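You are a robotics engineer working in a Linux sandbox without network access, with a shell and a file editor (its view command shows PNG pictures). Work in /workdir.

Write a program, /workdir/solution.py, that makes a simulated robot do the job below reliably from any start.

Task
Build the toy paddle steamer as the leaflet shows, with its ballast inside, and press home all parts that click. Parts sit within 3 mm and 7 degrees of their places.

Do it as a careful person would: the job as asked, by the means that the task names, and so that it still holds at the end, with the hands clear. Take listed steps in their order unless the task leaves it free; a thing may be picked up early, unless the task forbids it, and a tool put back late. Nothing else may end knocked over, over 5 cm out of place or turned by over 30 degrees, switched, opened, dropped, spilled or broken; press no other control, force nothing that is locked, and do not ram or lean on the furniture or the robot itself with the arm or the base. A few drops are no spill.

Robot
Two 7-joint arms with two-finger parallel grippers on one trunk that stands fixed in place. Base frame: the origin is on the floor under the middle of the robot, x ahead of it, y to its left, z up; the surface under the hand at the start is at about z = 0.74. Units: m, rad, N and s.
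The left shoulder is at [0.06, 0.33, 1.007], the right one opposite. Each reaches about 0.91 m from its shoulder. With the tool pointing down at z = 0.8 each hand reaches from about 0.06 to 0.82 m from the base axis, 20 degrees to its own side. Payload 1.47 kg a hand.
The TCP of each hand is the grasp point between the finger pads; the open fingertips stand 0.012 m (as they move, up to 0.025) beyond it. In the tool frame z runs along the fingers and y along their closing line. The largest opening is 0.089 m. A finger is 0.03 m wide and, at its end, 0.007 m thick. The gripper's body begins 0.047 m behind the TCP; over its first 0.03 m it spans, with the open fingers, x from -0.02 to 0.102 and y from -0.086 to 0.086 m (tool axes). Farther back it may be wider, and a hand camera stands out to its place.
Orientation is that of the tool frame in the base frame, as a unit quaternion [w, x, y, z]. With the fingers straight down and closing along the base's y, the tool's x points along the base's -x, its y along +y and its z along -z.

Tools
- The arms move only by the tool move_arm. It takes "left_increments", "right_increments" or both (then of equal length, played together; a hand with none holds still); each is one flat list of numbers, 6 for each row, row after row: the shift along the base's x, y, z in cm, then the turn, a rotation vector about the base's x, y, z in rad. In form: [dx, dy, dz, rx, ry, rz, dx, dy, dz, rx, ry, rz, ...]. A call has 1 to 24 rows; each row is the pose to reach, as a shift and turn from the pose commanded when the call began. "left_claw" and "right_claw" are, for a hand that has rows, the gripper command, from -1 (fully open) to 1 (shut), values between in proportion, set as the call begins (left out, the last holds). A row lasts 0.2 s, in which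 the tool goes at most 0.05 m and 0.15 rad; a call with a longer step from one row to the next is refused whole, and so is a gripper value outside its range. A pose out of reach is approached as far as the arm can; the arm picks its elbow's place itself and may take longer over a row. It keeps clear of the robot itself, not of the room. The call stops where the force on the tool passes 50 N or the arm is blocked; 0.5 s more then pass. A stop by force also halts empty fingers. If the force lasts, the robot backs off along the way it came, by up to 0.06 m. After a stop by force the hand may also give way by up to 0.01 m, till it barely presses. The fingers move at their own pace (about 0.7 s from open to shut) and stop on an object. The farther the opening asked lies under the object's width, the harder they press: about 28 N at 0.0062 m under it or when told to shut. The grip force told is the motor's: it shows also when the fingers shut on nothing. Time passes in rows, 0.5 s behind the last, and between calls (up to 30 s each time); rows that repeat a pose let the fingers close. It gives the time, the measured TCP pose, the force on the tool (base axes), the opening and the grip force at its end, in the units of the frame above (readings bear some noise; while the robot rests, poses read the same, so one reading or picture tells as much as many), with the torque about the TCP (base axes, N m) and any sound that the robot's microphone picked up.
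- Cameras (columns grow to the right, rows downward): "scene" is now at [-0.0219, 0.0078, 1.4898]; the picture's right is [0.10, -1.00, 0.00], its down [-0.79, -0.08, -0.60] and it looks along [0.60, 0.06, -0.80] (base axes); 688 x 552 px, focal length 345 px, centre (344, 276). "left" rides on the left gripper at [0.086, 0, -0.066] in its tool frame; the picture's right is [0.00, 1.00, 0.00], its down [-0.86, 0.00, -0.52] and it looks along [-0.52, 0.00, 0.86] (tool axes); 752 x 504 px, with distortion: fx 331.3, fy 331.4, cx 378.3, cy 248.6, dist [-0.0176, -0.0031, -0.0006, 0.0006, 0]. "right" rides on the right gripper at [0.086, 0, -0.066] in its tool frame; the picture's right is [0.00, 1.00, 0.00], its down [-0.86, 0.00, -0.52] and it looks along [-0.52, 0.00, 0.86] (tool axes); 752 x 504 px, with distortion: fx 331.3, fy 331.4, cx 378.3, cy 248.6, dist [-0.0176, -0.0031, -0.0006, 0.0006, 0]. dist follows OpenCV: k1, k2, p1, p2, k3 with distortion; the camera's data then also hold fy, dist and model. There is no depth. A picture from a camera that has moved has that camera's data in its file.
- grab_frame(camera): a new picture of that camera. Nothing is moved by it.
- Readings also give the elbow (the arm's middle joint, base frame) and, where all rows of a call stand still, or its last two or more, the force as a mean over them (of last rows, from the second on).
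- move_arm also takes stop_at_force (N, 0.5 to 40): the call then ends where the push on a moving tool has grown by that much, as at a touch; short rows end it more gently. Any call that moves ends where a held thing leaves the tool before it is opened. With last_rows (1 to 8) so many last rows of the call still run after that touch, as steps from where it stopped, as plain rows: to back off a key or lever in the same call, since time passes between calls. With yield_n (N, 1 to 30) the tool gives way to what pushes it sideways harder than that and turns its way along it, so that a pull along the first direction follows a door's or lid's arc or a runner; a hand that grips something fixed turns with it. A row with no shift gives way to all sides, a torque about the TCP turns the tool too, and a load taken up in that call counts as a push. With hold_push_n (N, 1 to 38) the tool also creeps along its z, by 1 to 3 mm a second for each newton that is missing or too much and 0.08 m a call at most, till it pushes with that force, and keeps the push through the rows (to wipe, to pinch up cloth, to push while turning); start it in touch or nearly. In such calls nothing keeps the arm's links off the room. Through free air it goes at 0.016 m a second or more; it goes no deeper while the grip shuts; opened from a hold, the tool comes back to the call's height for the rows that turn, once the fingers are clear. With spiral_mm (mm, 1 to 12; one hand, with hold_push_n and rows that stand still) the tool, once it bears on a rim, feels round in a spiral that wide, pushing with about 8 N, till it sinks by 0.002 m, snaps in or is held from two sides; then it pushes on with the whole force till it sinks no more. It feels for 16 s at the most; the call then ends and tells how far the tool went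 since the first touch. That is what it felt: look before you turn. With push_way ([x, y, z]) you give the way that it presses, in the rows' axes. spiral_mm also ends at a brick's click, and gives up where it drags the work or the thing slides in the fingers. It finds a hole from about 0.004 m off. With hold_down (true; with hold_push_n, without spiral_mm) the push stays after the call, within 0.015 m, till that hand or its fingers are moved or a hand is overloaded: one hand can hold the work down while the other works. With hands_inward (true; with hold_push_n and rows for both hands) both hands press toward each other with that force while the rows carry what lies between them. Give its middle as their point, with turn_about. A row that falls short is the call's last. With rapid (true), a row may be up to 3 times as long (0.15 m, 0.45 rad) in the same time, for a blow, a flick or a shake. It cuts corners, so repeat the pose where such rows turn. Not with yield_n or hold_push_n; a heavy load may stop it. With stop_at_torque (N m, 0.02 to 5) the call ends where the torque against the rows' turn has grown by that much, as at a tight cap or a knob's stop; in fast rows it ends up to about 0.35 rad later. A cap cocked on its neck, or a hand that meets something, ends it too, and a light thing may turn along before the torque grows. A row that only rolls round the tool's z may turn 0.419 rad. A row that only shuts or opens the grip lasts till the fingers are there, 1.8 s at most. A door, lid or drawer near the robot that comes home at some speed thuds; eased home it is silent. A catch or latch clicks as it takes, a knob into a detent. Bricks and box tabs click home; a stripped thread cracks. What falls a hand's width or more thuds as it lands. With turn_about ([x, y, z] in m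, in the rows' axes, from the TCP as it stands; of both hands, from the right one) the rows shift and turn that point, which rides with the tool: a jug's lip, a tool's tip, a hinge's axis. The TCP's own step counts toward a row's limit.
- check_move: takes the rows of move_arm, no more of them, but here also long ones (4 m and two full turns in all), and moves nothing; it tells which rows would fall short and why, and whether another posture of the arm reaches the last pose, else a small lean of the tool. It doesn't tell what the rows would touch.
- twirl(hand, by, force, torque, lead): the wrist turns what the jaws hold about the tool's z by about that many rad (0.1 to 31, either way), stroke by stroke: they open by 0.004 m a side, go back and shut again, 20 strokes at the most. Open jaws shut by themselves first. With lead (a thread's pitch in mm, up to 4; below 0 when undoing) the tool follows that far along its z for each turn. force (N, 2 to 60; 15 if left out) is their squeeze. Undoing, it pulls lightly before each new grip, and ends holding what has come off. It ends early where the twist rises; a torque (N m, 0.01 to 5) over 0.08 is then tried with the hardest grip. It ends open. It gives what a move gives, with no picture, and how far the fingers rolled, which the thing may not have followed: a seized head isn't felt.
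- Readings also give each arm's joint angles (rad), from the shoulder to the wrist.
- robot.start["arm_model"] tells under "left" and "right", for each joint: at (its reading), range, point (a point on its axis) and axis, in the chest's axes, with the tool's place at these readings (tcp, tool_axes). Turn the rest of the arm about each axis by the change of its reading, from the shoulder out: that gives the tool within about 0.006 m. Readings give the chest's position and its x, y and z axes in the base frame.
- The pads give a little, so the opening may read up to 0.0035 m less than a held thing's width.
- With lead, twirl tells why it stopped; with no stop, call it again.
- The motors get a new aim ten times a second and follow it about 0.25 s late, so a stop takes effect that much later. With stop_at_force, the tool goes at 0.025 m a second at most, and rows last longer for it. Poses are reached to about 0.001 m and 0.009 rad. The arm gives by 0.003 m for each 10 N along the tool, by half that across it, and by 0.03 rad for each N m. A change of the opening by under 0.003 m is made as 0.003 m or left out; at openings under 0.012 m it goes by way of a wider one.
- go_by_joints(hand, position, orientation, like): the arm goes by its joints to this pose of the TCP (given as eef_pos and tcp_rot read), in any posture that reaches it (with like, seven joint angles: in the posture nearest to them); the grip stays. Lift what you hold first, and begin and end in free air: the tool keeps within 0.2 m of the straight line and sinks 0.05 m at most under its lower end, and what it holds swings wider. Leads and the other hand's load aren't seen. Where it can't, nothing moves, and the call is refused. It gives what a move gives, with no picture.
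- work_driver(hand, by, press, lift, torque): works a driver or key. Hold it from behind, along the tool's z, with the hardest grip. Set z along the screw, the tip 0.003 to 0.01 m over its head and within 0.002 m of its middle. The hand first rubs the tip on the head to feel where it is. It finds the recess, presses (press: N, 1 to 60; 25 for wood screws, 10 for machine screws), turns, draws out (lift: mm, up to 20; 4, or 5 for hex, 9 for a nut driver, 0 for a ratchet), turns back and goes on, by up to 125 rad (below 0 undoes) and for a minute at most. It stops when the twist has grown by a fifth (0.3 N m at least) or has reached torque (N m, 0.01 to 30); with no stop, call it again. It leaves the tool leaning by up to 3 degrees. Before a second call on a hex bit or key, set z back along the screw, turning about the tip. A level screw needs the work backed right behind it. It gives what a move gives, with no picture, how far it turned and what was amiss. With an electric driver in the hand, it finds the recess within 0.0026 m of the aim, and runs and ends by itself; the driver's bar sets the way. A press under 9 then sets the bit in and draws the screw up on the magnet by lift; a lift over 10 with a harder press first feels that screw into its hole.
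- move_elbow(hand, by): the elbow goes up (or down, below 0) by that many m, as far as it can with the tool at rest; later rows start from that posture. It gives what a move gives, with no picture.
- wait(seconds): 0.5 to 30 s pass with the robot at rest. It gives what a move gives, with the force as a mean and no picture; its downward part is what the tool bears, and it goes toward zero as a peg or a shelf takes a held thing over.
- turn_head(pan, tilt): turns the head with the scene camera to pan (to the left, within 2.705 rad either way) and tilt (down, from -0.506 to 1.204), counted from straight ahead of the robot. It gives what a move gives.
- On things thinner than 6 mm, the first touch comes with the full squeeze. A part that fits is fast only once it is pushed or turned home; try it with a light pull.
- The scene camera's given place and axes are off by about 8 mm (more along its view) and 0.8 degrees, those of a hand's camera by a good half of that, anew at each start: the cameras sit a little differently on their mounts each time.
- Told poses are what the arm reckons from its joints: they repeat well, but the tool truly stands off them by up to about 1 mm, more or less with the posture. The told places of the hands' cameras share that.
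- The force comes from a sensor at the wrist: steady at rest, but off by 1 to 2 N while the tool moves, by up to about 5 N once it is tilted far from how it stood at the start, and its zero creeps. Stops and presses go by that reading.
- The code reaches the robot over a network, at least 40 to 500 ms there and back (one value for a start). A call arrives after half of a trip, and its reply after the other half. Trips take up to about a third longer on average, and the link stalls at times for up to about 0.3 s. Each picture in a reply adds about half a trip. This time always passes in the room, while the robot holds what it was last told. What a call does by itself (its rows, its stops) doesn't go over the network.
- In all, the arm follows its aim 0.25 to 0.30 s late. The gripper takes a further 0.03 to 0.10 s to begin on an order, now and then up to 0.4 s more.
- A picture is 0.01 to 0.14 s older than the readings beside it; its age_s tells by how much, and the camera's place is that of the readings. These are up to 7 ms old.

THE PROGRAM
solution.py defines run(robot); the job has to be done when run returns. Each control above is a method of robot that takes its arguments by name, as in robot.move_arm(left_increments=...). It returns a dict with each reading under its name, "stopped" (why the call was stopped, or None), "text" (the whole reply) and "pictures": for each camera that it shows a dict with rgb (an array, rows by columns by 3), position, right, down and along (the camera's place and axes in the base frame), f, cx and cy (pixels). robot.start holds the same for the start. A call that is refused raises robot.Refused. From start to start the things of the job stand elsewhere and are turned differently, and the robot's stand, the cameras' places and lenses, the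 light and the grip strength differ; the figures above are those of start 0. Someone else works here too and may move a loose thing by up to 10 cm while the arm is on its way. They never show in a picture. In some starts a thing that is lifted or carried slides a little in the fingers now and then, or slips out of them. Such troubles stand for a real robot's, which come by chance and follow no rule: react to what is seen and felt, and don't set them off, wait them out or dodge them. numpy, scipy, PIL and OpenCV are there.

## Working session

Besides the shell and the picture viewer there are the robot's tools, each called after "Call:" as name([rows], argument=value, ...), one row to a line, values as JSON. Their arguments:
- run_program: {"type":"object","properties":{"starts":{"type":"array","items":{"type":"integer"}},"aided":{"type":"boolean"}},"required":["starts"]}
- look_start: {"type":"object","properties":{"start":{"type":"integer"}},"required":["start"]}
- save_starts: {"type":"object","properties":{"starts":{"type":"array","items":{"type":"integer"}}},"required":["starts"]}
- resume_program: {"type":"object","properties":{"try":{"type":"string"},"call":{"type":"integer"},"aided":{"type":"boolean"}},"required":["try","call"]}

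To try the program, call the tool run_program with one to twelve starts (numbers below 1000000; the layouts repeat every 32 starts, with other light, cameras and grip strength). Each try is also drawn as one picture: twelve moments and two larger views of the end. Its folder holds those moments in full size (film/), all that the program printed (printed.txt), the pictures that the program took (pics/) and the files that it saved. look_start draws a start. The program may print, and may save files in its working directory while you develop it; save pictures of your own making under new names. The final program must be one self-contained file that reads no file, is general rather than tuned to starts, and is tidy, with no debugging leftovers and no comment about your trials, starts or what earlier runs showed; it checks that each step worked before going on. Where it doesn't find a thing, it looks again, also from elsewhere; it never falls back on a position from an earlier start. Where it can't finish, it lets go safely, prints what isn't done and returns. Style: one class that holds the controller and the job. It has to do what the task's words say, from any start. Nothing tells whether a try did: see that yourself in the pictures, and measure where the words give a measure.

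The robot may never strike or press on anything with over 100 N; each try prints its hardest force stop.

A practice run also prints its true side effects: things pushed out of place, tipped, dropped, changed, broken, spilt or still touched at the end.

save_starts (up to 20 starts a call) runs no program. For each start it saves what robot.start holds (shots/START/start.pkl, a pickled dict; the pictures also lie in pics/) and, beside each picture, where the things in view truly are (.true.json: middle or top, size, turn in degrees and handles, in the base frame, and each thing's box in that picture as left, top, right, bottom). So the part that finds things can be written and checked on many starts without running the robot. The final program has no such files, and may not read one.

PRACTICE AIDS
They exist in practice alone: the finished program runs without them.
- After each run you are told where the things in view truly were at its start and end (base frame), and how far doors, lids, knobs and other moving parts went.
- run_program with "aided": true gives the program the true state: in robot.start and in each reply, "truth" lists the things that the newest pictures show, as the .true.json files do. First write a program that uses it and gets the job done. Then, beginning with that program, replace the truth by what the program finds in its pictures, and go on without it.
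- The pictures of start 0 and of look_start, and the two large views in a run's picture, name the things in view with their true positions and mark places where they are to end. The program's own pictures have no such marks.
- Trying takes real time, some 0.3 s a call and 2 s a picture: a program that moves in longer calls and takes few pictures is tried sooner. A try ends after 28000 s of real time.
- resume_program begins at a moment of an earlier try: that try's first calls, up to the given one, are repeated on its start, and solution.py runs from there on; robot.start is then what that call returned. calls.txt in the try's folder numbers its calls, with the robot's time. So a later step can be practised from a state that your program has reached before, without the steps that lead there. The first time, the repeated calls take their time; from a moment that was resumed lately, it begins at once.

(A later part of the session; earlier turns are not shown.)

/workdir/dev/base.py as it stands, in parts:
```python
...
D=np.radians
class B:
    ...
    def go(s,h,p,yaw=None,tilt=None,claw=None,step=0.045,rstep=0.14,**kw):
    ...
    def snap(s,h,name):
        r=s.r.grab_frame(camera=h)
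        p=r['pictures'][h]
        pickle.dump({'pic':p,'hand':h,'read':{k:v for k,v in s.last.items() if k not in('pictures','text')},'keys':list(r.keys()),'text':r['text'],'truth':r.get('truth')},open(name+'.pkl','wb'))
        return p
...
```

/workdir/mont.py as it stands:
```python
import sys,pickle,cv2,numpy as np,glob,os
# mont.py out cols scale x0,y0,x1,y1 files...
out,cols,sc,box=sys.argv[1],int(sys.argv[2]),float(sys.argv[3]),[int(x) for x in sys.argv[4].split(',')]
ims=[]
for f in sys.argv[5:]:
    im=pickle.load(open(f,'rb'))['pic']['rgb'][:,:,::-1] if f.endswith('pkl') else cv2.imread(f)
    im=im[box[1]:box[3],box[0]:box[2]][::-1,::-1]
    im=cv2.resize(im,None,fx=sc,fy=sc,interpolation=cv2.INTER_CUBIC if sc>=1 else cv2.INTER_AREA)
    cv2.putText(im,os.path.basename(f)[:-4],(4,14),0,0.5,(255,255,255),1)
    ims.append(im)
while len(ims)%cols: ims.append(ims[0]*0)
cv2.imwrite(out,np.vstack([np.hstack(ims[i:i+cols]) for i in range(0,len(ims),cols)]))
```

View /tmp/a.png

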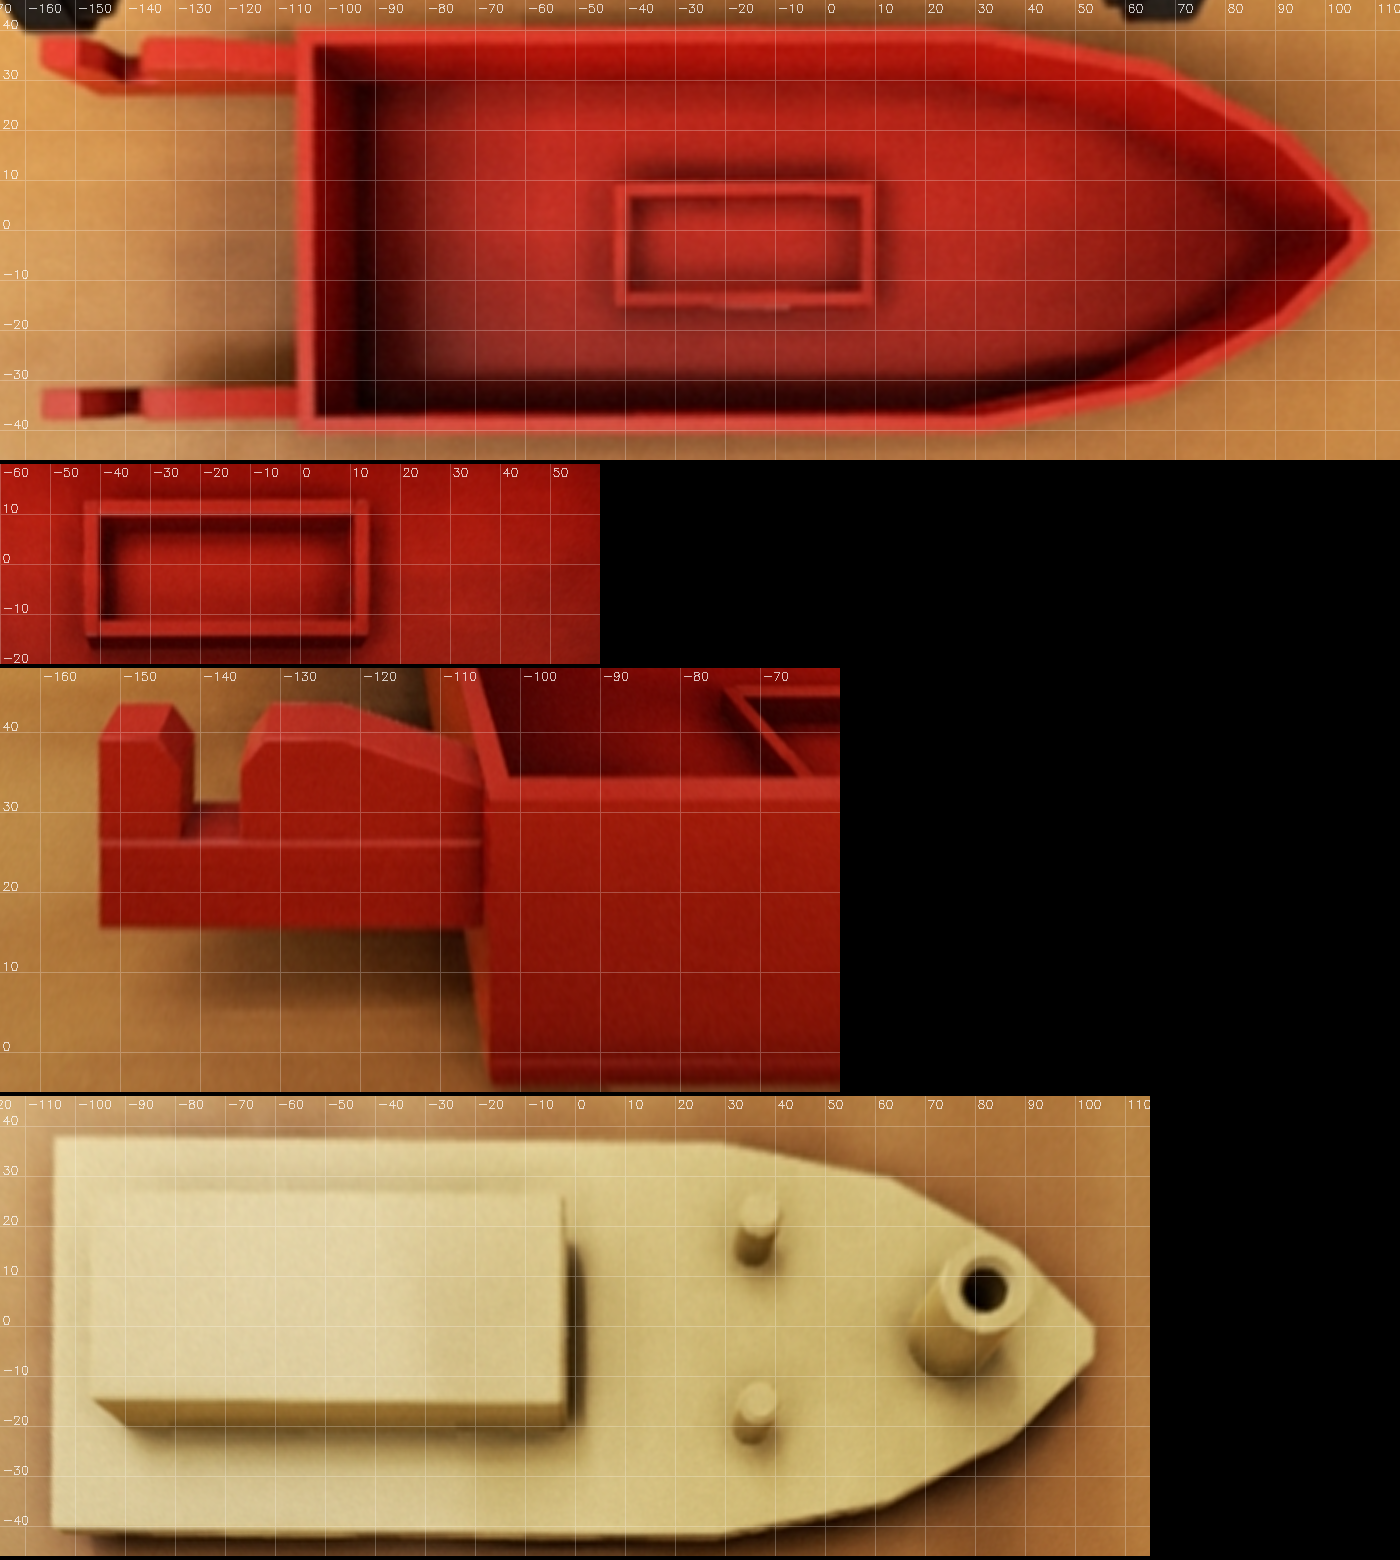

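```bash
cd /workdir; cat > dev/core.py <<'E'
import numpy as np
import cv2
from scipy.spatial.transform import Rotation

EX, EY, EZ = np.eye(3)
rad, norm = np.radians, np.linalg.norm


# ---------------------------------------------------------------- frames (mm, rad)

def unit(v):
    return v / np.maximum(norm(v, axis=-1, keepdims=True), 1e-12)


def turn(vector):
    return Rotation.from_rotvec(vector).as_matrix()


def turn_of(rotation):
    return Rotation.from_matrix(rotation).as_rotvec()


def frame(place=(0, 0, 0), rotation=np.eye(3)):
    pose = np.eye(4)
    pose[:3, :3], pose[:3, 3] = rotation, place
    return pose


def shift(x=0.0, y=0.0, z=0.0):
    return frame((x, y, z))


def spin(axis, angle):
    return frame(rotation=turn(axis * angle))


def inv(pose):
    return frame(-pose[:3, :3].T @ pose[:3, 3], pose[:3, :3].T)


def apply(pose, points):
    return np.asarray(points, float) @ pose[:3, :3].T + pose[:3, 3]


def nudged(pose, step):
    """The pose shifted by step[:3] and turned about its own origin by step[3:]."""
    return frame(pose[:3, 3] + step[:3], turn(step[3:]) @ pose[:3, :3])


def offset(pose, origin):
    """The step that nudges origin into pose."""
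    return np.r_[pose[:3, 3] - origin[:3, 3], turn_of(pose[:3, :3] @ origin[:3, :3].T)]


def heading(vector):
    return np.arctan2(vector[1], vector[0])


def wrap(angle, period=2 * np.pi):
    return (angle + period / 2) % period - period / 2


# ---------------------------------------------------------------- shapes

def rectangle(length, width, x=0.0, y=0.0):
    return np.array([(-1, -1), (1, -1), (1, 1), (-1, 1)]) * (length / 2, width / 2) + (x, y)


def circle(count):
    angles = (np.arange(count) + 0.5) * 2 * np.pi / count
    return np.c_[np.cos(angles), np.sin(angles), np.zeros(count)]


def outward(polygon):
    along = unit(np.roll(polygon, -1, 0) - polygon)
    return np.c_[along[:, 1], -along[:, 0]]


def inset(polygon, by):
    after = outward(polygon)
    before = np.roll(after, 1, 0)
    return polygon - by * (before + after) / (1 + (before * after).sum(1))[:, None]


class Shape:
    """Points on a body's rounded edges, to match pictures, and convex solids, to hide things."""

    def __init__(self, spacing):
        self.spacing, self.rows, self.solids, self.at = spacing, [], [], np.eye(4)

    def samples(self, corner, along, first, second, radius, crease):
        corner, along, first, second = np.broadcast_arrays(corner, along, first, second)
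        core = corner - radius * (first + second) / (1 + (first * second).sum(1))[:, None]
        axes = [v @ self.at[:3, :3].T for v in (along, first, second)]
        self.rows.append(np.c_[apply(self.at, core), np.hstack(axes), np.tile([radius, crease], (len(core), 1))])

    def edge(self, start, end, first, second, radius=0.0, crease=True):
        start, end = np.array(start, float), np.array(end, float)
        count = max(1, round(norm(end - start) / self.spacing))
        share = (np.arange(count)[:, None] + 0.5) / count
        self.samples(start + share * (end - start), unit(end - start), first, second, radius, crease)

    def rim(self, polygon, z, up, side=1, radius=0.0, crease=True):
        for a, b, n in zip(polygon, np.roll(polygon, -1, 0), outward(polygon)):
            self.edge([*a, z], [*b, z], side * np.r_[n, 0], up * EZ, radius, crease)

    def posts(self, polygon, low, high, radius=0.0):
        after = outward(polygon)
        for p, m, n in zip(polygon, np.roll(after, 1, 0), after):
            self.edge([*p, low], [*p, high], np.r_[m, 0], np.r_[n, 0], radius, m @ n < 0.7 and radius < 1.2)

    def solid(self, polygon, low, high):
        normals = np.r_[np.c_[outward(polygon), np.zeros(len(polygon))], [EZ, -EZ]]
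        depths = np.r_[(outward(polygon) * polygon).sum(1), high, -low]
        normals = normals @ self.at[:3, :3].T
        corners = np.r_[np.c_[polygon, np.full(len(polygon), low)], np.c_[polygon, np.full(len(polygon), high)]]
        self.solids.append((normals, depths + normals @ self.at[:3, 3], apply(self.at, corners)))

    def block(self, polygon, low, high, radius=0.0, ends=(1, -1)):
        self.solid(polygon, low, high)
        self.posts(polygon, low, high, radius)
        for up in ends:
            self.rim(polygon, high if up > 0 else low, up, 1, radius, radius < 1.2)

    def walls(self, polygon, thick, low, high, radius=0.0, ends=(1, -1)):
        inner = inset(polygon, thick)
        for i in range(len(polygon)):
            self.solid(np.array([polygon[i - 1], polygon[i], inner[i], inner[i - 1]]), low, high)
        self.posts(polygon, low, high, radius)
        for up in ends:
            self.rim(polygon, high if up > 0 else low, up, 1, radius)
            self.rim(inner, high if up > 0 else low, up, -1, radius)

    def hoop(self, size, z, up, side=1, radius=0.0, centre=(0, 0), crease=True):
        out = circle(max(12, round(2 * np.pi * size / self.spacing)))
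        self.samples(out * size + [*centre, z], np.cross(EZ, out), side * out, up * EZ, radius, crease)

    def rod(self, size, low, high, centre=(0, 0), top=None, foot=None):
        """A cylinder; top and foot are the radii of its rims, None where it runs into something."""
        self.solid(circle(12)[:, :2] * size + centre, low, high)
        for first, second in ((EX, EY), (EY, -EX), (-EX, -EY), (-EY, EX)):
            corner = (first + second)[:2] * size + centre
            self.edge([*corner, low + (foot or 0)], [*corner, high - (top or 0)], first, second, size, False)
        for z, up, radius in ((high, 1, top), (low, -1, foot)):
            if radius is not None:
                self.hoop(size, z, up, 1, radius, centre, radius < 1.2)

    def done(self):
        rows = np.vstack(self.rows)
        self.core, self.along, self.first, self.second = np.split(rows[:, :12], 4, 1)
        self.radius, self.crease = rows[:, 12], rows[:, 13] > 0
        self.corners = np.vstack([s[2] for s in self.solids])
        self.middle = (self.corners.min(0) + self.corners.max(0)) / 2
        self.extent = norm(self.corners - self.middle, axis=1).max()
        self.normals = np.vstack([s[0] for s in self.solids])
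        self.depths = np.concatenate([s[1] for s in self.solids])
        self.starts = np.cumsum([0] + [len(s[1]) for s in self.solids[:-1]])
        return self

    def contour(self, eye):
        """The edge points that face the eye, their normals across the line of sight, which of them
        lie on an outline, points just clear of the surface, and their indices."""
        sight = eye - self.core
        first = (sight * self.first).sum(1) > self.radius
        second = (sight * self.second).sum(1) > self.radius
        index = np.flatnonzero((first != second) | (first & self.crease))
        sight, along, radius = sight[index], self.along[index], self.radius[index, None]
        sight = sight - along * (sight * along).sum(1)[:, None]
        lean = radius / norm(sight, axis=1)[:, None]
        sight = unit(sight)
        corner = unit(self.first[index] + self.second[index])
        across = np.cross(along, sight)
        across *= np.where((across * corner).sum(1) < 0, -1, 1)[:, None]
        outline = (first != second)[index]
        across = np.where(outline[:, None], lean * sight + np.sqrt(1 - lean ** 2) * across, across)
        normal = np.where(outline[:, None], across, corner)
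        points = self.core[index] + radius * normal
        clear = points + (0.35 + np.minimum(0.45 * radius, 0.9)) * normal
        return points, across, outline, clear, index

    def hides(self, eye, points):
        """Which points this body hides from the eye (all in its own frame)."""
        way = points - eye
        near = norm(np.cross(unit(way), self.middle - eye), axis=1) < self.extent
        hidden = np.zeros(len(points), bool)
        if near.any():
            rate = way[near] @ self.normals.T
            share = (self.depths - self.normals @ eye) / np.where(rate == 0, 1e-12, rate)
            enter = np.maximum.reduceat(np.where(rate < 0, share, 0), self.starts, 1)
            leave = np.minimum.reduceat(np.where(rate >= 0, share, 1), self.starts, 1)
            hidden[near] = (np.maximum(enter, 0) < np.minimum(leave, 1)).any(1)
        return hidden
E
cat > dev/pmodels.py <<'E'
from core import *
SIDE=frame(rotation=np.array([[1.,0,0],[0,0,-1],[0,1,0]]))  # local (x,y,z)->(x,-z,y)
def outline(p):
    h=[(-106,p['w']),(p['x1'],p['w']),(p['x2'],p['y2']),(p['x3'],p['y3']),(p['x4'],p['y4'])]
    return np.array([(x,-y) for x,y in h]+h[::-1])
O=dict(w=40,x1=30,x2=64,y2=33,x3=90,y3=19.5,x4=106,y4=3)
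def hull(p):
    s=Shape(3.01); o=outline(p)
    s.walls(o,p['t'],0,p['h'],0,ends=(1,)); s.rim(o,0,-1); s.solid(o,0,3)
    s.walls(rectangle(p['fl'],p['fw'],p['fx']),p['ft'],3,p['fh'],0,ends=(1,))
    s.at=SIDE
    for a,b in((p['ya'],p['yb']),(-p['yb'],-p['ya'])):
        x0,xs,g,zt,zs,zb,c=p['ax'],p['sx'],p['sw']/2,p['zt'],p['zs'],p['zb'],p['c']
        poly=np.array([(x0,zb),(-106,zb),(-106,p['zr']),(p['kx'],zt),(xs+g+c,zt),(xs+g,zt-p['cz']),(xs+g,zs),(xs-g,zs),(xs-g,zt-p['cz']),(xs-g-c,zt),(x0,zt)])
        s.rim(poly,b,1); s.rim(poly,a,-1); s.posts(poly[[0,1,2,3,4,5,8,9,10]][[0,1,8]],a,b) if 0 else None
        s.edge([x0,zt,a],[x0,zt,b],-EX,EY); s.edge([x0,zb,a],[x0,zb,b],-EX,-EY)
        s.solid(np.array([(x0,zb),(-106,zb),(-106,zs),(x0,zs)]),a,b); s.solid(np.r_[[(-106,zs)],poly[2:7]],a,b); s.solid(np.r_[poly[7:],[(x0,zs)]],a,b)
    return s.done()
def deck(p):
    s=Shape(3.01); o=outline(p)
    s.block(o,p['z0'],p['z1'],0); s.solid(inset(o,3.6),0,p['z0'])
    s.block(rectangle(p['bl'],p['bw'],p['bx']),p['z1'],p['bz'],p['br'],ends=(1,))
    s.spacing=1.51
    for y in(-1,1): s.rod(p['pr'],p['z1'],p['pz'],(p['px'],y*p['py']),top=.8)
    s.rod(p['sr'],p['z1'],p['sz'],(p['sx'],0),top=.6); s.hoop(p['hr'],p['sz'],1,-1,.8,(p['sx'],0))
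    return s.done()
def cabin(p):
    s=Shape(2.51); s.walls(rectangle(p['l'],p['w']),p['t'],0,p['h'],p['r']); return s.done()
def sun(p):
    s=Shape(2.51); s.block(rectangle(p['l'],p['w']),p['z0'],p['z1'],p['r']); s.block(rectangle(p['pl'],p['pw']),0,p['z0'],.8,ends=(-1,))
    s.block(rectangle(p['bl'],p['bw'],p['bx']),p['z1'],p['bz'],p['br'],ends=(1,)); s.spacing=1.51
    for x in(p['xa'],p['xb']): s.rod(p['pr'],p['z1'],p['pz'],(x,0),top=.8)
    return s.done()
def ballast(p):
    s=Shape(2.01); s.block(rectangle(p['l'],p['w']),0,p['h'],p['r']); return s.done()
def roof(p):
    s=Shape(2.01); s.block(rectangle(p['l'],p['w']),p['z0'],p['h'],p['r']); s.block(rectangle(23,29),0,p['z0'],.8,ends=(-1,)); return s.done()
def wheel(p):
    s=Shape(2.51); s.rod(p['ar'],-p['al'],p['al'],top=.6,foot=.6); s.rod(p['hr'],-p['hl'],p['hl'],top=.6,foot=.6)
    for k in range(6):
        s.at=spin(EZ,k*np.pi/3); s.block(rectangle(p['R']-6,p['t'],(p['R']+6)/2),-p['pl'],p['pl'],.5)
    return s.done()
def funnel(p):
    s=Shape(1.51); s.rod(p['R'],0,p['z'],top=p['r1'],foot=p['r1']); s.rod(p['r'],p['z'],p['h'],top=p['r2']); s.hoop(p['hr'],0,-1,-1,.8); s.hoop(p['hr2'],p['h'],1,-1,.5); return s.done()
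def barrel(p):
    s=Shape(1.51); s.rod(p['R'],0,p['h'],top=p['r1'],foot=p['r1']); s.hoop(p['hr'],0,-1,-1,.8); return s.done()
def band(p):
    s=Shape(1.51); s.rod(p['R'],0,p['h'],top=p['r1'],foot=p['r1']); s.hoop(p['hr'],p['h'],1,-1,.6);s.hoop(p['hr'],0,-1,-1,.6); return s.done()
def cap(p):
    s=Shape(1.51); s.rod(p['R'],0,p['h'],top=p['r1'],foot=p['r0']); return s.done()
def mast(p):
    s=Shape(1.51); s.rod(p['R'],p['z0'],p['z1'],top=.6,foot=.6); s.rod(p['r'],p['z1'],p['h'],top=.8); s.rod(p['sr'],0,p['sz'],top=.6); return s.done()
M=dict(
hull=(hull,dict(O,t=3,h=33,fl=57,fw=27,fx=-16,ft=3,fh=10,ya=31,yb=37,ax=-154,sx=-140.5,sw=7.4,zt=40,zs=27.5,zb=16.5,c=3,cz=4,zr=33,kx=-123)),
deck=(deck,dict(O,z0=7,z1=10,bl=89,bw=40,bx=-46,bz=20,br=.8,pr=3.3,pz=18,px=35,py=18,sr=8,sz=26,sx=74,hr=4.2)),
cabin=(cabin,dict(l=96,w=47,t=3,h=30,r=.4)),
house=(cabin,dict(l=30,w=36,t=3,h=26,r=.4)),
sun=(sun,dict(l=104,w=54,z0=10,z1=14,r=.8,pl=89,pw=40,bl=23,bw=29,bx=31,bz=21,br=.8,xa=-40,xb=-11,pr=4.8,pz=24)),
ballast=(ballast,dict(l=50,w=20,h=16,r=.8)),
roof=(roof,dict(l=36,w=42,z0=8,h=15,r=2)),
wheel=(wheel,dict(ar=3,al=41,hr=7,hl=29,R=25,t=2.5,pl=27)),
funnel=(funnel,dict(R=10.5,z=26,r=8,h=46,r1=.6,r2=1,hr=5.3,hr2=5.3)),
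barrel=(barrel,dict(R=9,h=22,r1=1.5,hr=3.6)),
band=(band,dict(R=12,h=14,r1=.7,hr=8.7)),
ring=(band,dict(R=16.5,h=8,r1=3,hr=8.7)),
cap=(cap,dict(R=7.5,h=18,r1=6,r0=1.5)),
mast=(mast,dict(R=6,z0=18,z1=68,r=3.3,h=78,sr=19,sz=16)),
)
E
cat > dev/fitdims.py <<'E'
import sys,pickle,glob,copy,os
sys.path.insert(0,'/workdir/dev')
from pmodels import *
class View:
    def __init__(s,pic):
        R=np.array([pic['right'],pic['down'],pic['along']]).T; U,_,V=np.linalg.svd(R)
        s.told=frame(pic['position']*1000,U@V); s.pose=s.told; s.f=np.array([pic['f'],pic.get('fy',pic['f'])]); s.c=np.array([pic['cx'],pic['cy']]); s.dist=pic.get('dist',np.zeros(5)); s.rgb=pic['rgb']
        im=cv2.GaussianBlur(s.rgb.astype(np.float32),(0,0),.7)
        s.gx=cv2.Sobel(im,-1,1,0,scale=1/8); s.gy=cv2.Sobel(im,-1,0,1,scale=1/8)
    def project(s,P):
        q=apply(inv(s.pose),P); z=np.maximum(q[:,2],1); x,y=q[:,0]/z,q[:,1]/z; r=np.minimum(x*x+y*y,3); k1,k2,p1,p2,k3=s.dist; g=1+r*(k1+r*(k2+r*k3))
        return np.c_[x*g+2*p1*x*y+p2*(r+2*x*x),y*g+p1*(r+2*y*y)+2*p2*x*y]*s.f+s.c
    def measure(s,X,m,reach):
        u=s.project(X); du=s.project(X+.1*m)-u; k=norm(du,axis=1)*10; d=unit(du)
        st=np.arange(-reach-.5,reach+.6,.5)
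        q=(u[:,None]+st[:,None]*d[:,None]).astype(np.float32)
        gx=cv2.remap(s.gx,q,None,cv2.INTER_CUBIC);gy=cv2.remap(s.gy,q,None,cv2.INTER_CUBIC)
        a=norm(gx*d[:,None,:1]+gy*d[:,None,1:],axis=2); t=norm(gx*d[:,None,1:]-gy*d[:,None,:1],axis=2)
        pk=(a[:,1:-1]>=a[:,2:])&(a[:,1:-1]>a[:,:-2])
        sc=np.where(pk,np.sqrt(np.maximum(a-.7*t,0))[:,1:-1]*np.exp(-(st[1:-1]/reach)**2),0); j=sc.argmax(1); i=np.arange(len(j))
        l,c,r=a[i,j],a[i,j+1],a[i,j+2]; o=st[j+1]+.25*(l-r)/np.minimum(l-2*c+r,-1e-6)
        w=np.where(sc[i,j]>0,np.clip((c-2)/10,0,1),0)
        return np.where(w>0,o,0),w,k,u
def load(files):
    V=[]
    for f in files:
        d=pickle.load(open(f,'rb')); v=View(d['pic']); v.hand=d['hand']; v.name=os.path.basename(f)[:-4]; v.d=d; v.err=np.zeros(6); V.append(v)
    return V
def lie(x,y,yaw,r,mid): return shift(x,y,740+r)@spin(EZ,rad(yaw))@spin(EY,np.pi/2)@shift(z=-mid)
def up(x,y,yaw): return shift(x,y,740)@spin(EZ,rad(yaw))
def visible(v,name,pose,shapes,items):
    eye=v.pose[:3,3]; X,m,ol,cl,idx=shapes[name].contour(apply(inv(pose),eye)); X=apply(pose,X);cl=apply(pose,cl);m=m@pose[:3,:3].T
    u=v.project(X); ok=(u>6).all(1)&(u<[746,498]).all(1)&(apply(inv(v.pose),X)[:,2]>30)&(X[:,2]>740.8)
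    ok&=~((u[:,1]>318)&((u[:,0]<275)|(u[:,0]>480)))
    for n2,p2 in items:
        if ok.any(): ok[ok]&=~shapes[n2].hides(apply(inv(p2),eye),apply(inv(p2),cl[ok]))
    return X[ok],m[ok],ol[ok],idx[ok]
def draw(v,shapes,items,f=3):
    im=cv2.resize(v.rgb[:,:,::-1],None,fx=f,fy=f,interpolation=cv2.INTER_CUBIC)
    for n,p in items:
        X,m,ol,_=visible(v,n,p,shapes,items)
        for u in (v.project(X)+.5)*f-.5: cv2.circle(im,(int(u[0]*16),int(u[1]*16)),16,(255,255,255) if n not in('cabin','deck','mast','ballast') else (255,0,0),-1,cv2.LINE_AA,4)
    return im
if __name__=='__main__':
    V=load(sorted(glob.glob('/workdir/runs/004_start0/*.pkl')))
    items=[['hull',up(560,38,-95)@shift(24)],['deck',up(769,440,-4)],['cabin',up(510,520,21)],['house',up(684,255,125)],['sun',up(405,460,-85)],['ballast',up(562,280,-125)],['roof',up(673,79,-127)],
      ['wheel',shift(430,291,762.3)@spin(EZ,rad(-73))@spin(EX,np.pi/2)],['funnel',lie(454,143,-154,10.5,23)],['funnel',lie(414,-375,-157,10.5,23)],['barrel',lie(482,-318,5,9,11)],['barrel',lie(702,-47,-58,9,11)],
      ['band',up(382,-78,0)],['band',up(596,-212,0)],['ring',up(661,-219,0)],['mast',up(699,-317,0)],['cap',up(458,34,0)]]
    P={n:dict(M[n][1]) for n in M}
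    HE={'left':frame([-5.65,-3.87,-.85],turn(np.array([1.16,4.72,-3.31])*1e-3)),'right':np.eye(4)}
    if os.path.exists('/tmp/fit.pkl') and 'new' not in sys.argv:
        items,P0,HE,E=pickle.load(open('/tmp/fit.pkl','rb'))
        for n in P: P[n].update({k:x for k,x in P0.get(n,{}).items() if k in P[n]})
        for v,e in zip(V,E): v.err=e
    exec(os.environ.get('PRE',''))
    for reach,dims in eval(os.environ['SCHED']):
        for v in V: v.pose=nudged(v.told@HE[v.hand],v.err)
        shapes={n:M[n][0](P[n]) for n in M}
        keys=[(n,k) for n in P for k in P[n]] if dims else []
        dS={}
        for n,k in keys:
            q=dict(P[n]); q[k]+=1e-5; s2=M[n][0](q); dS[n,k]=((s2.core-shapes[n].core)*1e5,(s2.radius-shapes[n].radius)*1e5)
        ni=len(items); o1=6*ni; o2=o1+12; o3=o2+6*len(V); N=o3+len(keys); H=np.zeros((N,N)); g=np.zeros(N); rs=[]
        for vi,v in enumerate(V):
            for ii,(n,p) in enumerate(items):
                if norm(p[:3,3]-v.pose[:3,3])>330: continue
                X,m,ol,idx=visible(v,n,p,shapes,items)
                if len(X)<5: continue
                o,w,k,u=v.measure(X,m,reach); rs.append(o[w>.5]); w=w/(1+(o/(.2*reach))**2)/1.0**2
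                Ji=np.c_[m,np.cross(X-p[:3,3],m)]; Jv=-np.c_[m,np.cross(X-v.pose[:3,3],m)]; R=v.pose[:3,:3]; Jh=np.c_[Jv[:,:3]@R,Jv[:,3:]@R]
                ks=[j for j,kk in enumerate(keys) if kk[0]==n]; ml=m@p[:3,:3]; cn=unit(shapes[n].first+shapes[n].second)[idx]
                Jd=np.array([(dS[keys[j]][0][idx]*ml).sum(1)+dS[keys[j]][1][idx]*np.where(ol,1,(cn*ml).sum(1)) for j in ks]).T.reshape(len(X),-1)
                J=np.c_[Ji,Jh,Jv,Jd]*k[:,None]; hi=o1+6*(v.hand=='right'); I=np.r_[6*ii:6*ii+6,hi:hi+6,o2+6*vi:o2+6*vi+6,o3+np.array(ks,int)].astype(int)
                H[np.ix_(I,I)]+=J.T@(J*w[:,None]); g[I]+=J.T@(w*o)
        pr=np.zeros(N)
        for ii,(n,p) in enumerate(items): pr[6*ii:6*ii+6]=1/np.array([10,10,.001,1e-5,1e-5,.3 if n not in('band','ring','mast','cap') else 1e-4])**2
        pr[o1:o2]=np.tile(1/np.array([5,5,5,.01,.01,.01])**2,2); pv=1/np.array([.4,.4,.4,.001,.001,.001])**2*(1 if reach<5 else 10)
        for vi,v in enumerate(V): pr[o2+6*vi:o2+6*vi+6]=pv; g[o2+6*vi:o2+6*vi+6]-=pv*v.err
        pr[o3:]=1/.7**2
        x=np.linalg.solve(H+np.diag(pr),g)
        for ii in range(ni): items[ii][1]=nudged(items[ii][1],x[6*ii:6*ii+6])
        for j,h in enumerate(('left','right')): HE[h]=HE[h]@nudged(np.eye(4),x[o1+6*j:o1+6*j+6])
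        for vi,v in enumerate(V): v.err=v.err+x[o2+6*vi:o2+6*vi+6]
        for j,(n,k) in enumerate(keys):
            P[n][k]+=x[o3+j]
            if k in('r','r0','r1','r2','br'): P[n][k]=max(P[n][k],.05)
        r=np.concatenate(rs); print(reach,len(r),np.median(abs(r)).round(3),[(offset(HE[h],np.eye(4))*[1,1,1,1e3,1e3,1e3]).round(1) for h in HE])
    pickle.dump((items,P,HE,[v.err for v in V]),open('/tmp/fit.pkl','wb'))
    for n in P: print(n,' '.join(f'{k}={x:.2f}' for k,x in P[n].items()))
    print([(n,p[:3,3].round(1).tolist()) for n,p in items])
    print('view err rms',(np.array([v.err for v in V]).std(0)*[1,1,1,1e3,1e3,1e3]).round(2))
    os.makedirs('/tmp/ov',exist_ok=True); shapes={n:M[n][0](P[n]) for n in M}
    for v in V: v.pose=nudged(v.told@HE[v.hand],v.err); cv2.imwrite(f'/tmp/ov/{v.name}.png',draw(v,shapes,items))
E
time SCHED="[(16,0)]*3+[(10,0)]*3+[(6,0)]*3+[(6,1)]*3+[(4,1)]*4+[(2,1)]*4" python3 dev/fitdims.py new
```

```text
16 23404 1.958 [array([-5.2, -3.9, -1.2,  0.3,  3.7, -4.7]), array([ 1.1, -0.4, -1.2,  0.7, -4.2, -0.8])]
16 23659 1.244 [array([-5. , -4. , -1.2,  0.1,  3.4, -5. ]), array([ 1.5, -0.4, -2.4,  2.6, -5.1, -0.3])]
16 23745 1.158 [array([-5. , -4. , -1.3,  0.1,  3.3, -5.1]), array([ 1.6, -0.3, -3.2,  4.4, -4. , -0. ])]
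10 23635 0.964 [array([-5. , -3.9, -1.2,  0.4,  3.6, -5.1]), array([ 1.7, -0.2, -3.7,  5.4, -2.9, -0.5])]
10 23632 0.899 [array([-5. , -3.8, -1.2,  0.5,  3.7, -5.1]), array([ 1.7, -0.2, -4. ,  5.9, -2.3, -0.7])]
10 23648 0.855 [array([-5. , -3.8, -1.2,  0.6,  3.7, -5.1]), array([ 1.6, -0.1, -4.1,  6.2, -2. , -0.7])]
6 23269 0.732 [array([-5.1, -3.8, -1.1,  0.9,  3.8, -5. ]), array([ 1.7, -0.1, -4.2,  6.2, -1.9, -0.9])]
6 23257 0.7 [array([-5.1, -3.7, -1.1,  1.2,  3.9, -4.9]), array([ 1.7, -0.1, -4.3,  6.4, -1.9, -1. ])]
6 23260 0.683 [array([-5.1, -3.7, -1.1,  1.3,  3.9, -4.9]), array([ 1.7, -0. , -4.4,  6.6, -1.8, -1. ])]
6 23261 0.665 [array([-5.1, -3.7, -1.1,  1.8,  3.9, -4.9]), array([ 1.7, -0.4, -4.6,  4.4, -2.1, -0.7])]
6 23362 0.434 [array([-5.1, -3.7, -1. ,  1.6,  3.8, -5. ]), array([ 1.8, -0.6, -4.7,  2.6, -2.5, -0.7])]
6 23208 0.358 [array([-5.1, -3.7, -1. ,  1.5,  3.7, -5.1]), array([ 1.8, -0.8, -4.8,  1.1, -2.7, -0.6])]
4 23008 0.276 [array([-5.1, -3.6, -1.1,  2. ,  3.9, -5.1]), array([ 1.8, -0.9, -4.7,  0.9, -2.6, -0.9])]
4 22967 0.228 [array([-5.1, -3.6, -1.1,  2.3,  3.9, -5.1]), array([ 1.8, -1. , -4.7,  0.7, -2.6, -1. ])]
4 22881 0.219 [array([-5.1, -3.6, -1.1,  2.4,  3.9, -5. ]), array([ 1.8, -1. , -4.7,  0.5, -2.6, -1.1])]
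4 22852 0.216 [array([-5.1, -3.5, -1.1,  2.4,  4. , -5. ]), array([ 1.8, -1. , -4.6,  0.4, -2.6, -1.2])]
2 22316 0.207 [array([-5.1, -3.5, -1.1,  2.5,  3.9, -5. ]), array([ 1.8, -1.1, -4.6, -0.1, -2.6, -1.1])]
2 22256 0.194 [array([-5.1, -3.5, -1.1,  2.5,  3.9, -5. ]), array([ 1.8, -1.1, -4.6, -0.1, -2.6, -1.2])]
2 22251 0.191 [array([-5.1, -3.5, -1.1,  2.6,  3.8, -5. ]), array([ 1.8, -1.1, -4.6, -0.1, -2.6, -1.2])]
2 22114 0.188 [array([-5.1, -3.5, -1.1,  2.6,  3.8, -5. ]), array([ 1.8, -1.1, -4.6,  0. , -2.6, -1.2])]
hull w=40.05 x1=29.26 x2=64.02 y2=33.06 x3=90.08 y3=18.99 x4=105.81 y4=3.15 t=3.19 h=35.09 fl=57.10 fw=27.13 fx=-16.01 ft=2.96 fh=9.93 ya=31.09 yb=36.93 ax=-153.72 sx=-139.97 sw=7.52 zt=39.88 zs=26.65 zb=16.47 c=2.97 cz=3.77 zr=33.96 kx=-124.00
deck w=39.87 x1=28.96 x2=63.68 y2=32.89 x3=89.89 y3=18.73 x4=105.56 y4=2.85 z0=6.74 z1=9.87 bl=88.45 bw=39.52 bx=-46.30 bz=21.91 br=0.27 pr=3.94 pz=19.22 px=35.80 py=17.98 sr=8.53 sz=26.19 sx=75.59 hr=3.46
cabin l=96.22 w=47.30 t=3.27 h=29.92 r=0.47
house l=29.72 w=35.80 t=2.95 h=26.33 r=0.24
sun l=104.02 w=53.93 z0=7.69 z1=11.84 r=1.20 pl=89.20 pw=39.32 bl=22.78 bw=29.07 bx=30.99 bz=19.93 br=1.35 xa=-36.96 xb=-7.96 pr=4.85 pz=24.42
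ballast l=49.12 w=19.53 h=15.40 r=0.15
roof l=35.97 w=41.98 z0=5.31 h=15.23 r=3.97
wheel ar=3.01 al=40.88 hr=7.35 hl=29.22 R=24.98 t=2.95 pl=27.00
funnel R=10.58 z=26.24 r=8.11 h=46.07 r1=0.81 r2=1.91 hr=4.73 hr2=5.35
barrel R=8.93 h=22.02 r1=1.80 hr=3.97
band R=11.52 h=13.31 r1=0.05 hr=8.37
ring R=16.60 h=5.37 r1=0.11 hr=8.70
cap R=7.97 h=18.62 r1=8.34 r0=1.48
mast R=6.29 z0=19.97 z1=67.24 r=3.09 h=77.69 sr=22.16 sz=17.43
[('hull', [557.6, 13.3, 740.0]), ('deck', [768.6, 439.3, 740.0]), ('cabin', [510.2, 519.6, 740.0]), ('house', [683.8, 254.7, 740.0]), ('sun', [405.0, 459.5, 740.0]), ('ballast', [562.0, 279.5, 740.0]), ('roof', [673.0, 78.7, 740.0]), ('wheel', [429.5, 290.3, 762.3]), ('funnel', [474.6, 152.9, 750.5]), ('funnel', [435.8, -366.9, 750.5]), ('barrel', [471.4, -320.2, 749.0]), ('barrel', [696.1, -38.2, 749.0]), ('band', [381.9, -78.5, 740.0]), ('band', [595.9, -213.2, 740.0]), ('ring', [661.0, -219.3, 740.0]), ('mast', [699.0, -317.5, 740.0]), ('cap', [463.2, 29.3, 740.0])]
view err rms [0.18 0.16 0.15 0.3  0.24 0.29]
real	0m20.724s
user	0m24.271s
sys	0m0.743s
```

```bash
cd /tmp/ov; python3 /workdir/mont.py /tmp/a.png 4 0.8 890,510,1380,1000 ring_0_-20* band_0_-20* band_0_31* roof_53* cap_90* barrel_-85* funnel_206* funnel_116* ballast_55* mast_0* wheel_17_-20* house_35*
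```

```text
(no output)
```

View /tmp/a.png

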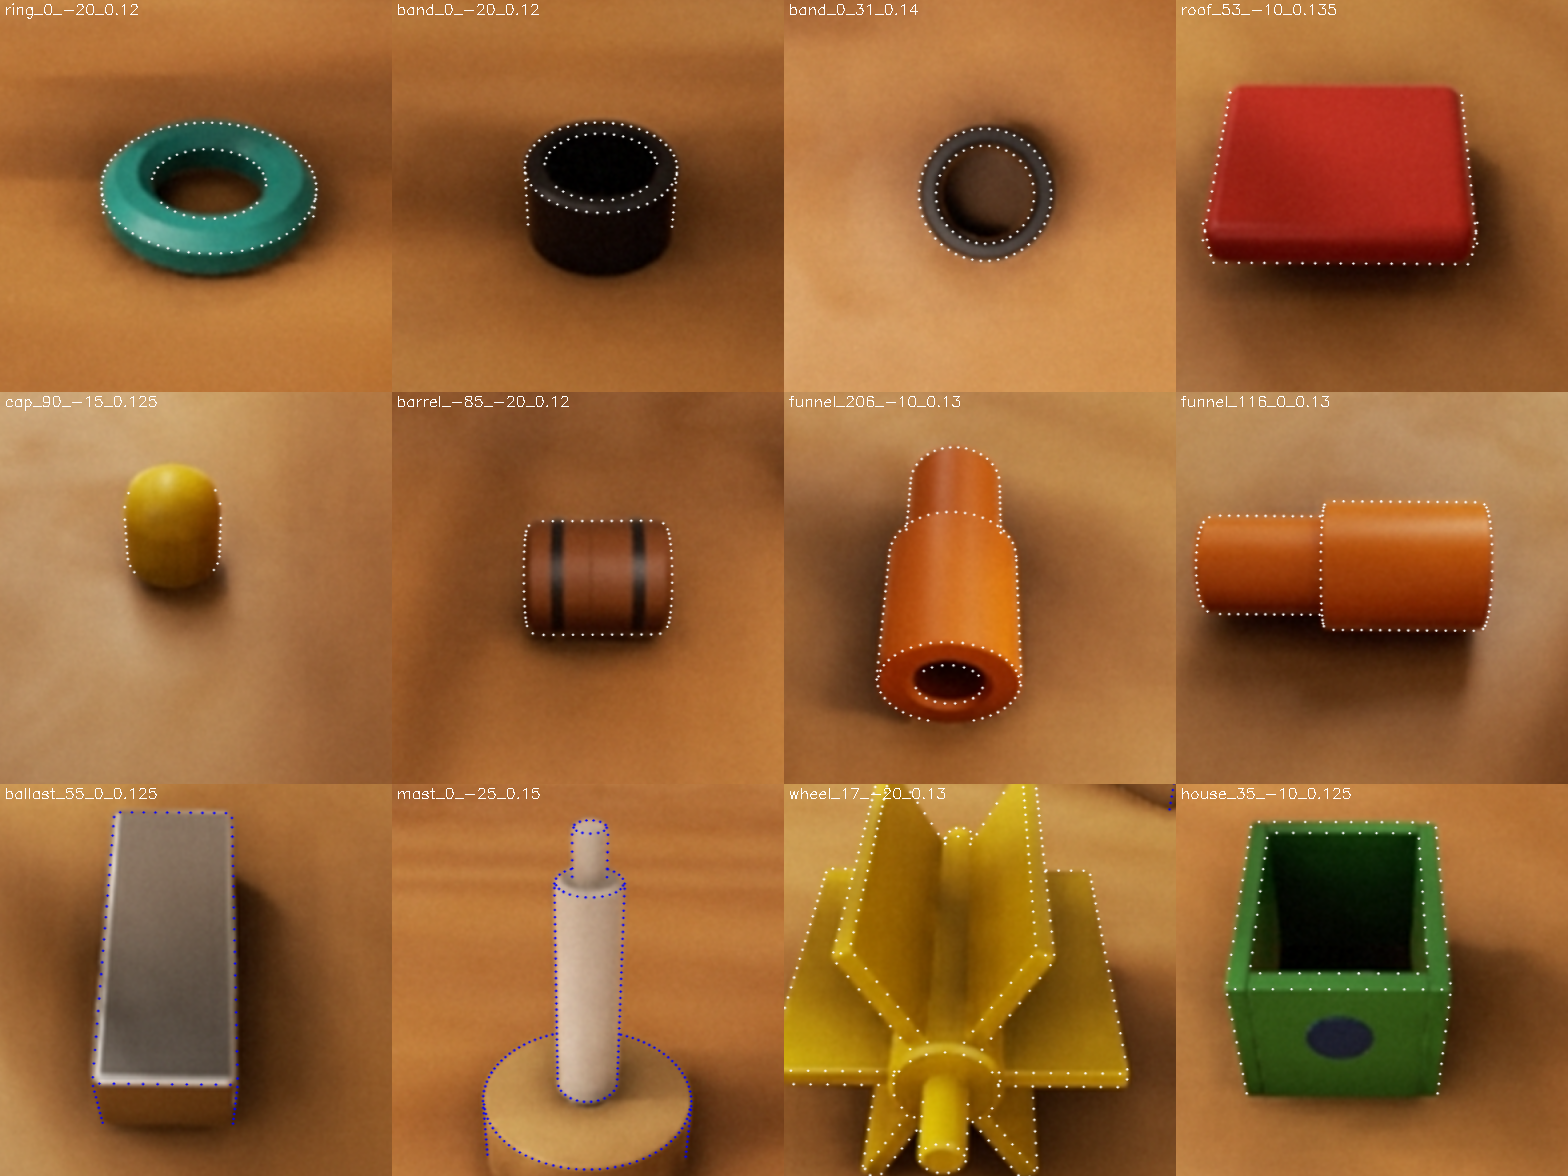

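```bash
cd /workdir; cat > dev/ex3.py <<'E'
def brief(r,h):
    return {k.replace(h+'_',''):v for k,v in r.items() if k in('stopped','clock') or k in [h+'_'+x for x in('eef_pos','force','opening','gripper_force')]}
def run(robot):
    b=B(robot); h='right'
    r=robot.check_move(right_increments=[10,0,-20,0,0,0, 10,0,-20,0,0,-1.5, 10,0,-20,0,0,-3, 50,0,-20,0,0,-3, 10,0,-20,0,0,-1.5, 10,0,-20,0,0,0,10,0,-20,0,0,1.0])
    print({k:v for k,v in r.items() if k!='truth'})
    r=robot.check_move(right_increments=[10,0,-20,0,0,0, 10,0,-20,0,0,-1.5])
    print({k:v for k,v in r.items() if k!='truth'})
    b.go(h,[0.50,-0.16,0.80],D(-90),0)
    for c in (-1,-0.5,0,0.3,0.6,0.8,1):
        b.go(h,[0.50,-0.16,0.80],claw=c); b.last=robot.wait(seconds=0.5); b.snap(h,f'open_{c}')
        b.go(h,[0.50,-0.16,0.772])
        r=b.last=robot.move_arm(right_increments=sum([[0,0,-0.15*i,0,0,0] for i in range(1,21)],[]),stop_at_force=3)
        print(c,brief(r,h)); r=b.last=robot.wait(seconds=0.5); print('   ',brief(r,h))
    print(r['text'])
    b.go(h,[0.50,-0.16,0.80]); print(brief(b.last,h))
    for d in (0.02,0.02,0.05,0.05,-0.05,-0.05,0.1,-0.1,0.2,0):
        r=b.last=robot.move_arm(right_increments=[d,d,0,0,0,0]); print(d,brief(r,h))
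    b.go(h,[0.50,-0.16,0.87])
    b.go(h,[0.50,-0.10,0.87],D(-180))
    b.go('left',[0.5,0.17,0.92],D(0),0)
    b.go('left',[0.5,0.17,0.92],D(270),0)
    b.go('left',[0.5,0.10,0.95],D(270),D(-55))
    for c in (1,0,-1):
        for yaw in ((-180,-90,-270) if c!=0 else (-270,-180)):
            b.go(h,[0.50,-0.10,0.87],D(yaw),claw=c); b.last=robot.wait(seconds=0.5); b.snap('left',f'grip_{c}_{yaw}')
E
cat dev/base.py dev/ex3.py > solution.py
```

```text
(no output)
```

Call:
run_program(starts=[0])

```text
start 0: the program ran to its end; ended at 139 s after 88 calls; force stops 0; side effects: none; picture: runs/005_start0/film.png
truly, at the start (base frame, m): toy hull middle [0.56, 0.038, 0.76], turned -95.0 degrees; ballast block middle [0.562, 0.28, 0.748], turned -125.0 degrees; paddle wheel middle [0.43, 0.291, 0.762], turned -73.0 degrees; funnel band middle [0.382, -0.078, 0.747], turned -102.0 degrees; funnel band middle [0.596, -0.212, 0.747], turned -72.0 degrees; toy mast middle [0.699, -0.317, 0.781], turned -65.0 degrees; life ring middle [0.661, -0.219, 0.744], turned 84.0 degrees; main deck middle [0.769, 0.44, 0.753], turned -4.0 degrees; long cabin middle [0.51, 0.52, 0.755], turned 21.0 degrees; sun deck middle [0.405, 0.46, 0.752], turned -85.0 degrees; wheelhouse middle [0.684, 0.255, 0.753], turned 125.0 degrees; wheelhouse roof middle [0.673, 0.079, 0.747], turned -127.0 degrees; toy funnel middle [0.454, 0.143, 0.75], turned -154.0 degrees; toy barrel middle [0.482, -0.318, 0.749], turned -175.0 degrees; toy funnel middle [0.414, -0.375, 0.75], turned -157.0 degrees; toy barrel middle [0.702, -0.047, 0.749], turned 122.0 degrees
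truly, at the end (base frame, m): toy hull middle [0.56, 0.038, 0.76], turned -95.0 degrees; ballast block middle [0.562, 0.28, 0.748], turned -125.0 degrees; paddle wheel middle [0.43, 0.291, 0.762], turned -73.0 degrees; funnel band middle [0.382, -0.078, 0.747], turned -102.0 degrees; funnel band middle [0.596, -0.212, 0.747], turned -72.0 degrees; toy mast middle [0.699, -0.317, 0.781], turned -65.0 degrees; life ring middle [0.661, -0.219, 0.744], turned 84.0 degrees; main deck middle [0.769, 0.44, 0.753], turned -4.0 degrees; long cabin middle [0.51, 0.52, 0.755], turned 21.0 degrees; sun deck middle [0.405, 0.46, 0.752], turned -85.0 degrees; wheelhouse middle [0.684, 0.255, 0.753], turned 125.0 degrees; wheelhouse roof middle [0.673, 0.079, 0.747], turned -127.0 degrees; toy funnel middle [0.454, 0.143, 0.75], turned -154.0 degrees; toy barrel middle [0.482, -0.318, 0.749], turned -175.0 degrees; toy funnel middle [0.414, -0.375, 0.75], turned -157.0 degrees; toy barrel middle [0.702, -0.047, 0.749], turned 122.0 degrees
 'clock': 64.9, 'eef_pos': [0.5009, -0.1597, 0.7643], 'force': [-0.1, 0.0, 0.0], 'opening': 0.0, 'gripper_force': 22.6}
clock: 64.9
left_eef_pos: [0.4171, 0.2006, 1.0475]
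left_tcp_rot: [0.0, 0.0, 1.0, 0.0]
left_force: [-0.1, 0.3, -0.1]
left_mean force: [-0.12, 0.16, 0.05]
left_ft_torque: [-0.05, -0.03, 0.0]
left_opening: 0.0888
left_gripper_force: 0.0
left_joint angles: [0.668, -0.351, -0.271, 2.149, -0.094, 1.333, -2.705]
left_elbow: [0.0272, 0.3738, 1.3]
right_eef_pos: [0.5009, -0.1597, 0.7643]
right_tcp_rot: [-0.001, 0.707, 0.707, 0.0]
right_force: [-0.1, 0.0, 0.0]
right_mean force: [-0.12, 0.04, -0.02]
right_ft_torque: [0.01, -0.02, 0.0]
right_opening: 0.0
right_gripper_force: 22.6
right_joint angles: [0.588, 0.367, -0.213, 2.234, 0.147, 0.553, -1.309]
right_elbow: [0.193, -0.2539, 1.2621]
chest position: [0.0001, 0.0001, 1.0071]
chest axes: [[1.0, 0.0, 0.0], [0.0, 1.0, 0.0], [0.0, 0.0, 1.0]]
head pan, tilt: [0.096, 0.925]
{'stopped': None, 'clock': 66.2, 'eef_pos': [0.4993, -0.1606, 0.7999], 'force': [0.3, 0.4, 0.0], 'opening': 0.0, 'gripper_force': 22.5}
0.02 {'stopped': None, 'clock': 67.4, 'eef_pos': [0.4992, -0.1594, 0.7998], 'force': [0.3, 0.2, -0.3], 'opening': 0.0, 'gripper_force': 23.1}
0.02 {'stopped': None, 'clock': 68.5, 'eef_pos': [0.4992, -0.1596, 0.7998], 'force': [0.3, 0.3, -0.3], 'opening': 0.0, 'gripper_force': 22.8}
0.05 {'stopped': None, 'clock': 69.6, 'eef_pos': [0.5002, -0.1593, 0.7999], 'force': [0.3, 0.4, -0.3], 'opening': 0.0, 'gripper_force': 23.4}
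0.05 {'stopped': None, 'clock': 70.8, 'eef_pos': [0.5012, -0.1583, 0.7999], 'force': [-0.1, 0.6, -0.3], 'opening': 0.0, 'gripper_force': 22.1}
-0.05 {'stopped': None, 'clock': 71.9, 'eef_pos': [0.5006, -0.1597, 0.7999], 'force': [-0.3, 0.3, -0.6], 'opening': 0.0, 'gripper_force': 22.1}
-0.05 {'stopped': None, 'clock': 73.0, 'eef_pos': [0.5005, -0.1596, 0.7998], 'force': [-0.2, 0.4, -0.7], 'opening': 0.0, 'gripper_force': 22.4}
0.1 {'stopped': None, 'clock': 74.1, 'eef_pos': [0.5011, -0.1583, 0.7998], 'force': [-0.1, 0.2, -0.6], 'opening': 0.0, 'gripper_force': 22.9}
-0.1 {'stopped': None, 'clock': 75.3, 'eef_pos': [0.5002, -0.1598, 0.7998], 'force': [0.1, 0.2, -0.2], 'opening': 0.0, 'gripper_force': 21.9}
0.2 {'stopped': None, 'clock': 76.4, 'eef_pos': [0.5022, -0.1571, 0.7997], 'force': [-0.2, 0.1, -0.4], 'opening': 0.0, 'gripper_force': 22.9}
0 {'stopped': None, 'clock': 77.5, 'eef_pos': [0.5023, -0.1571, 0.7997], 'force': [-0.3, 0.1, -0.5], 'opening': 0.0, 'gripper_force': 22.4}
```

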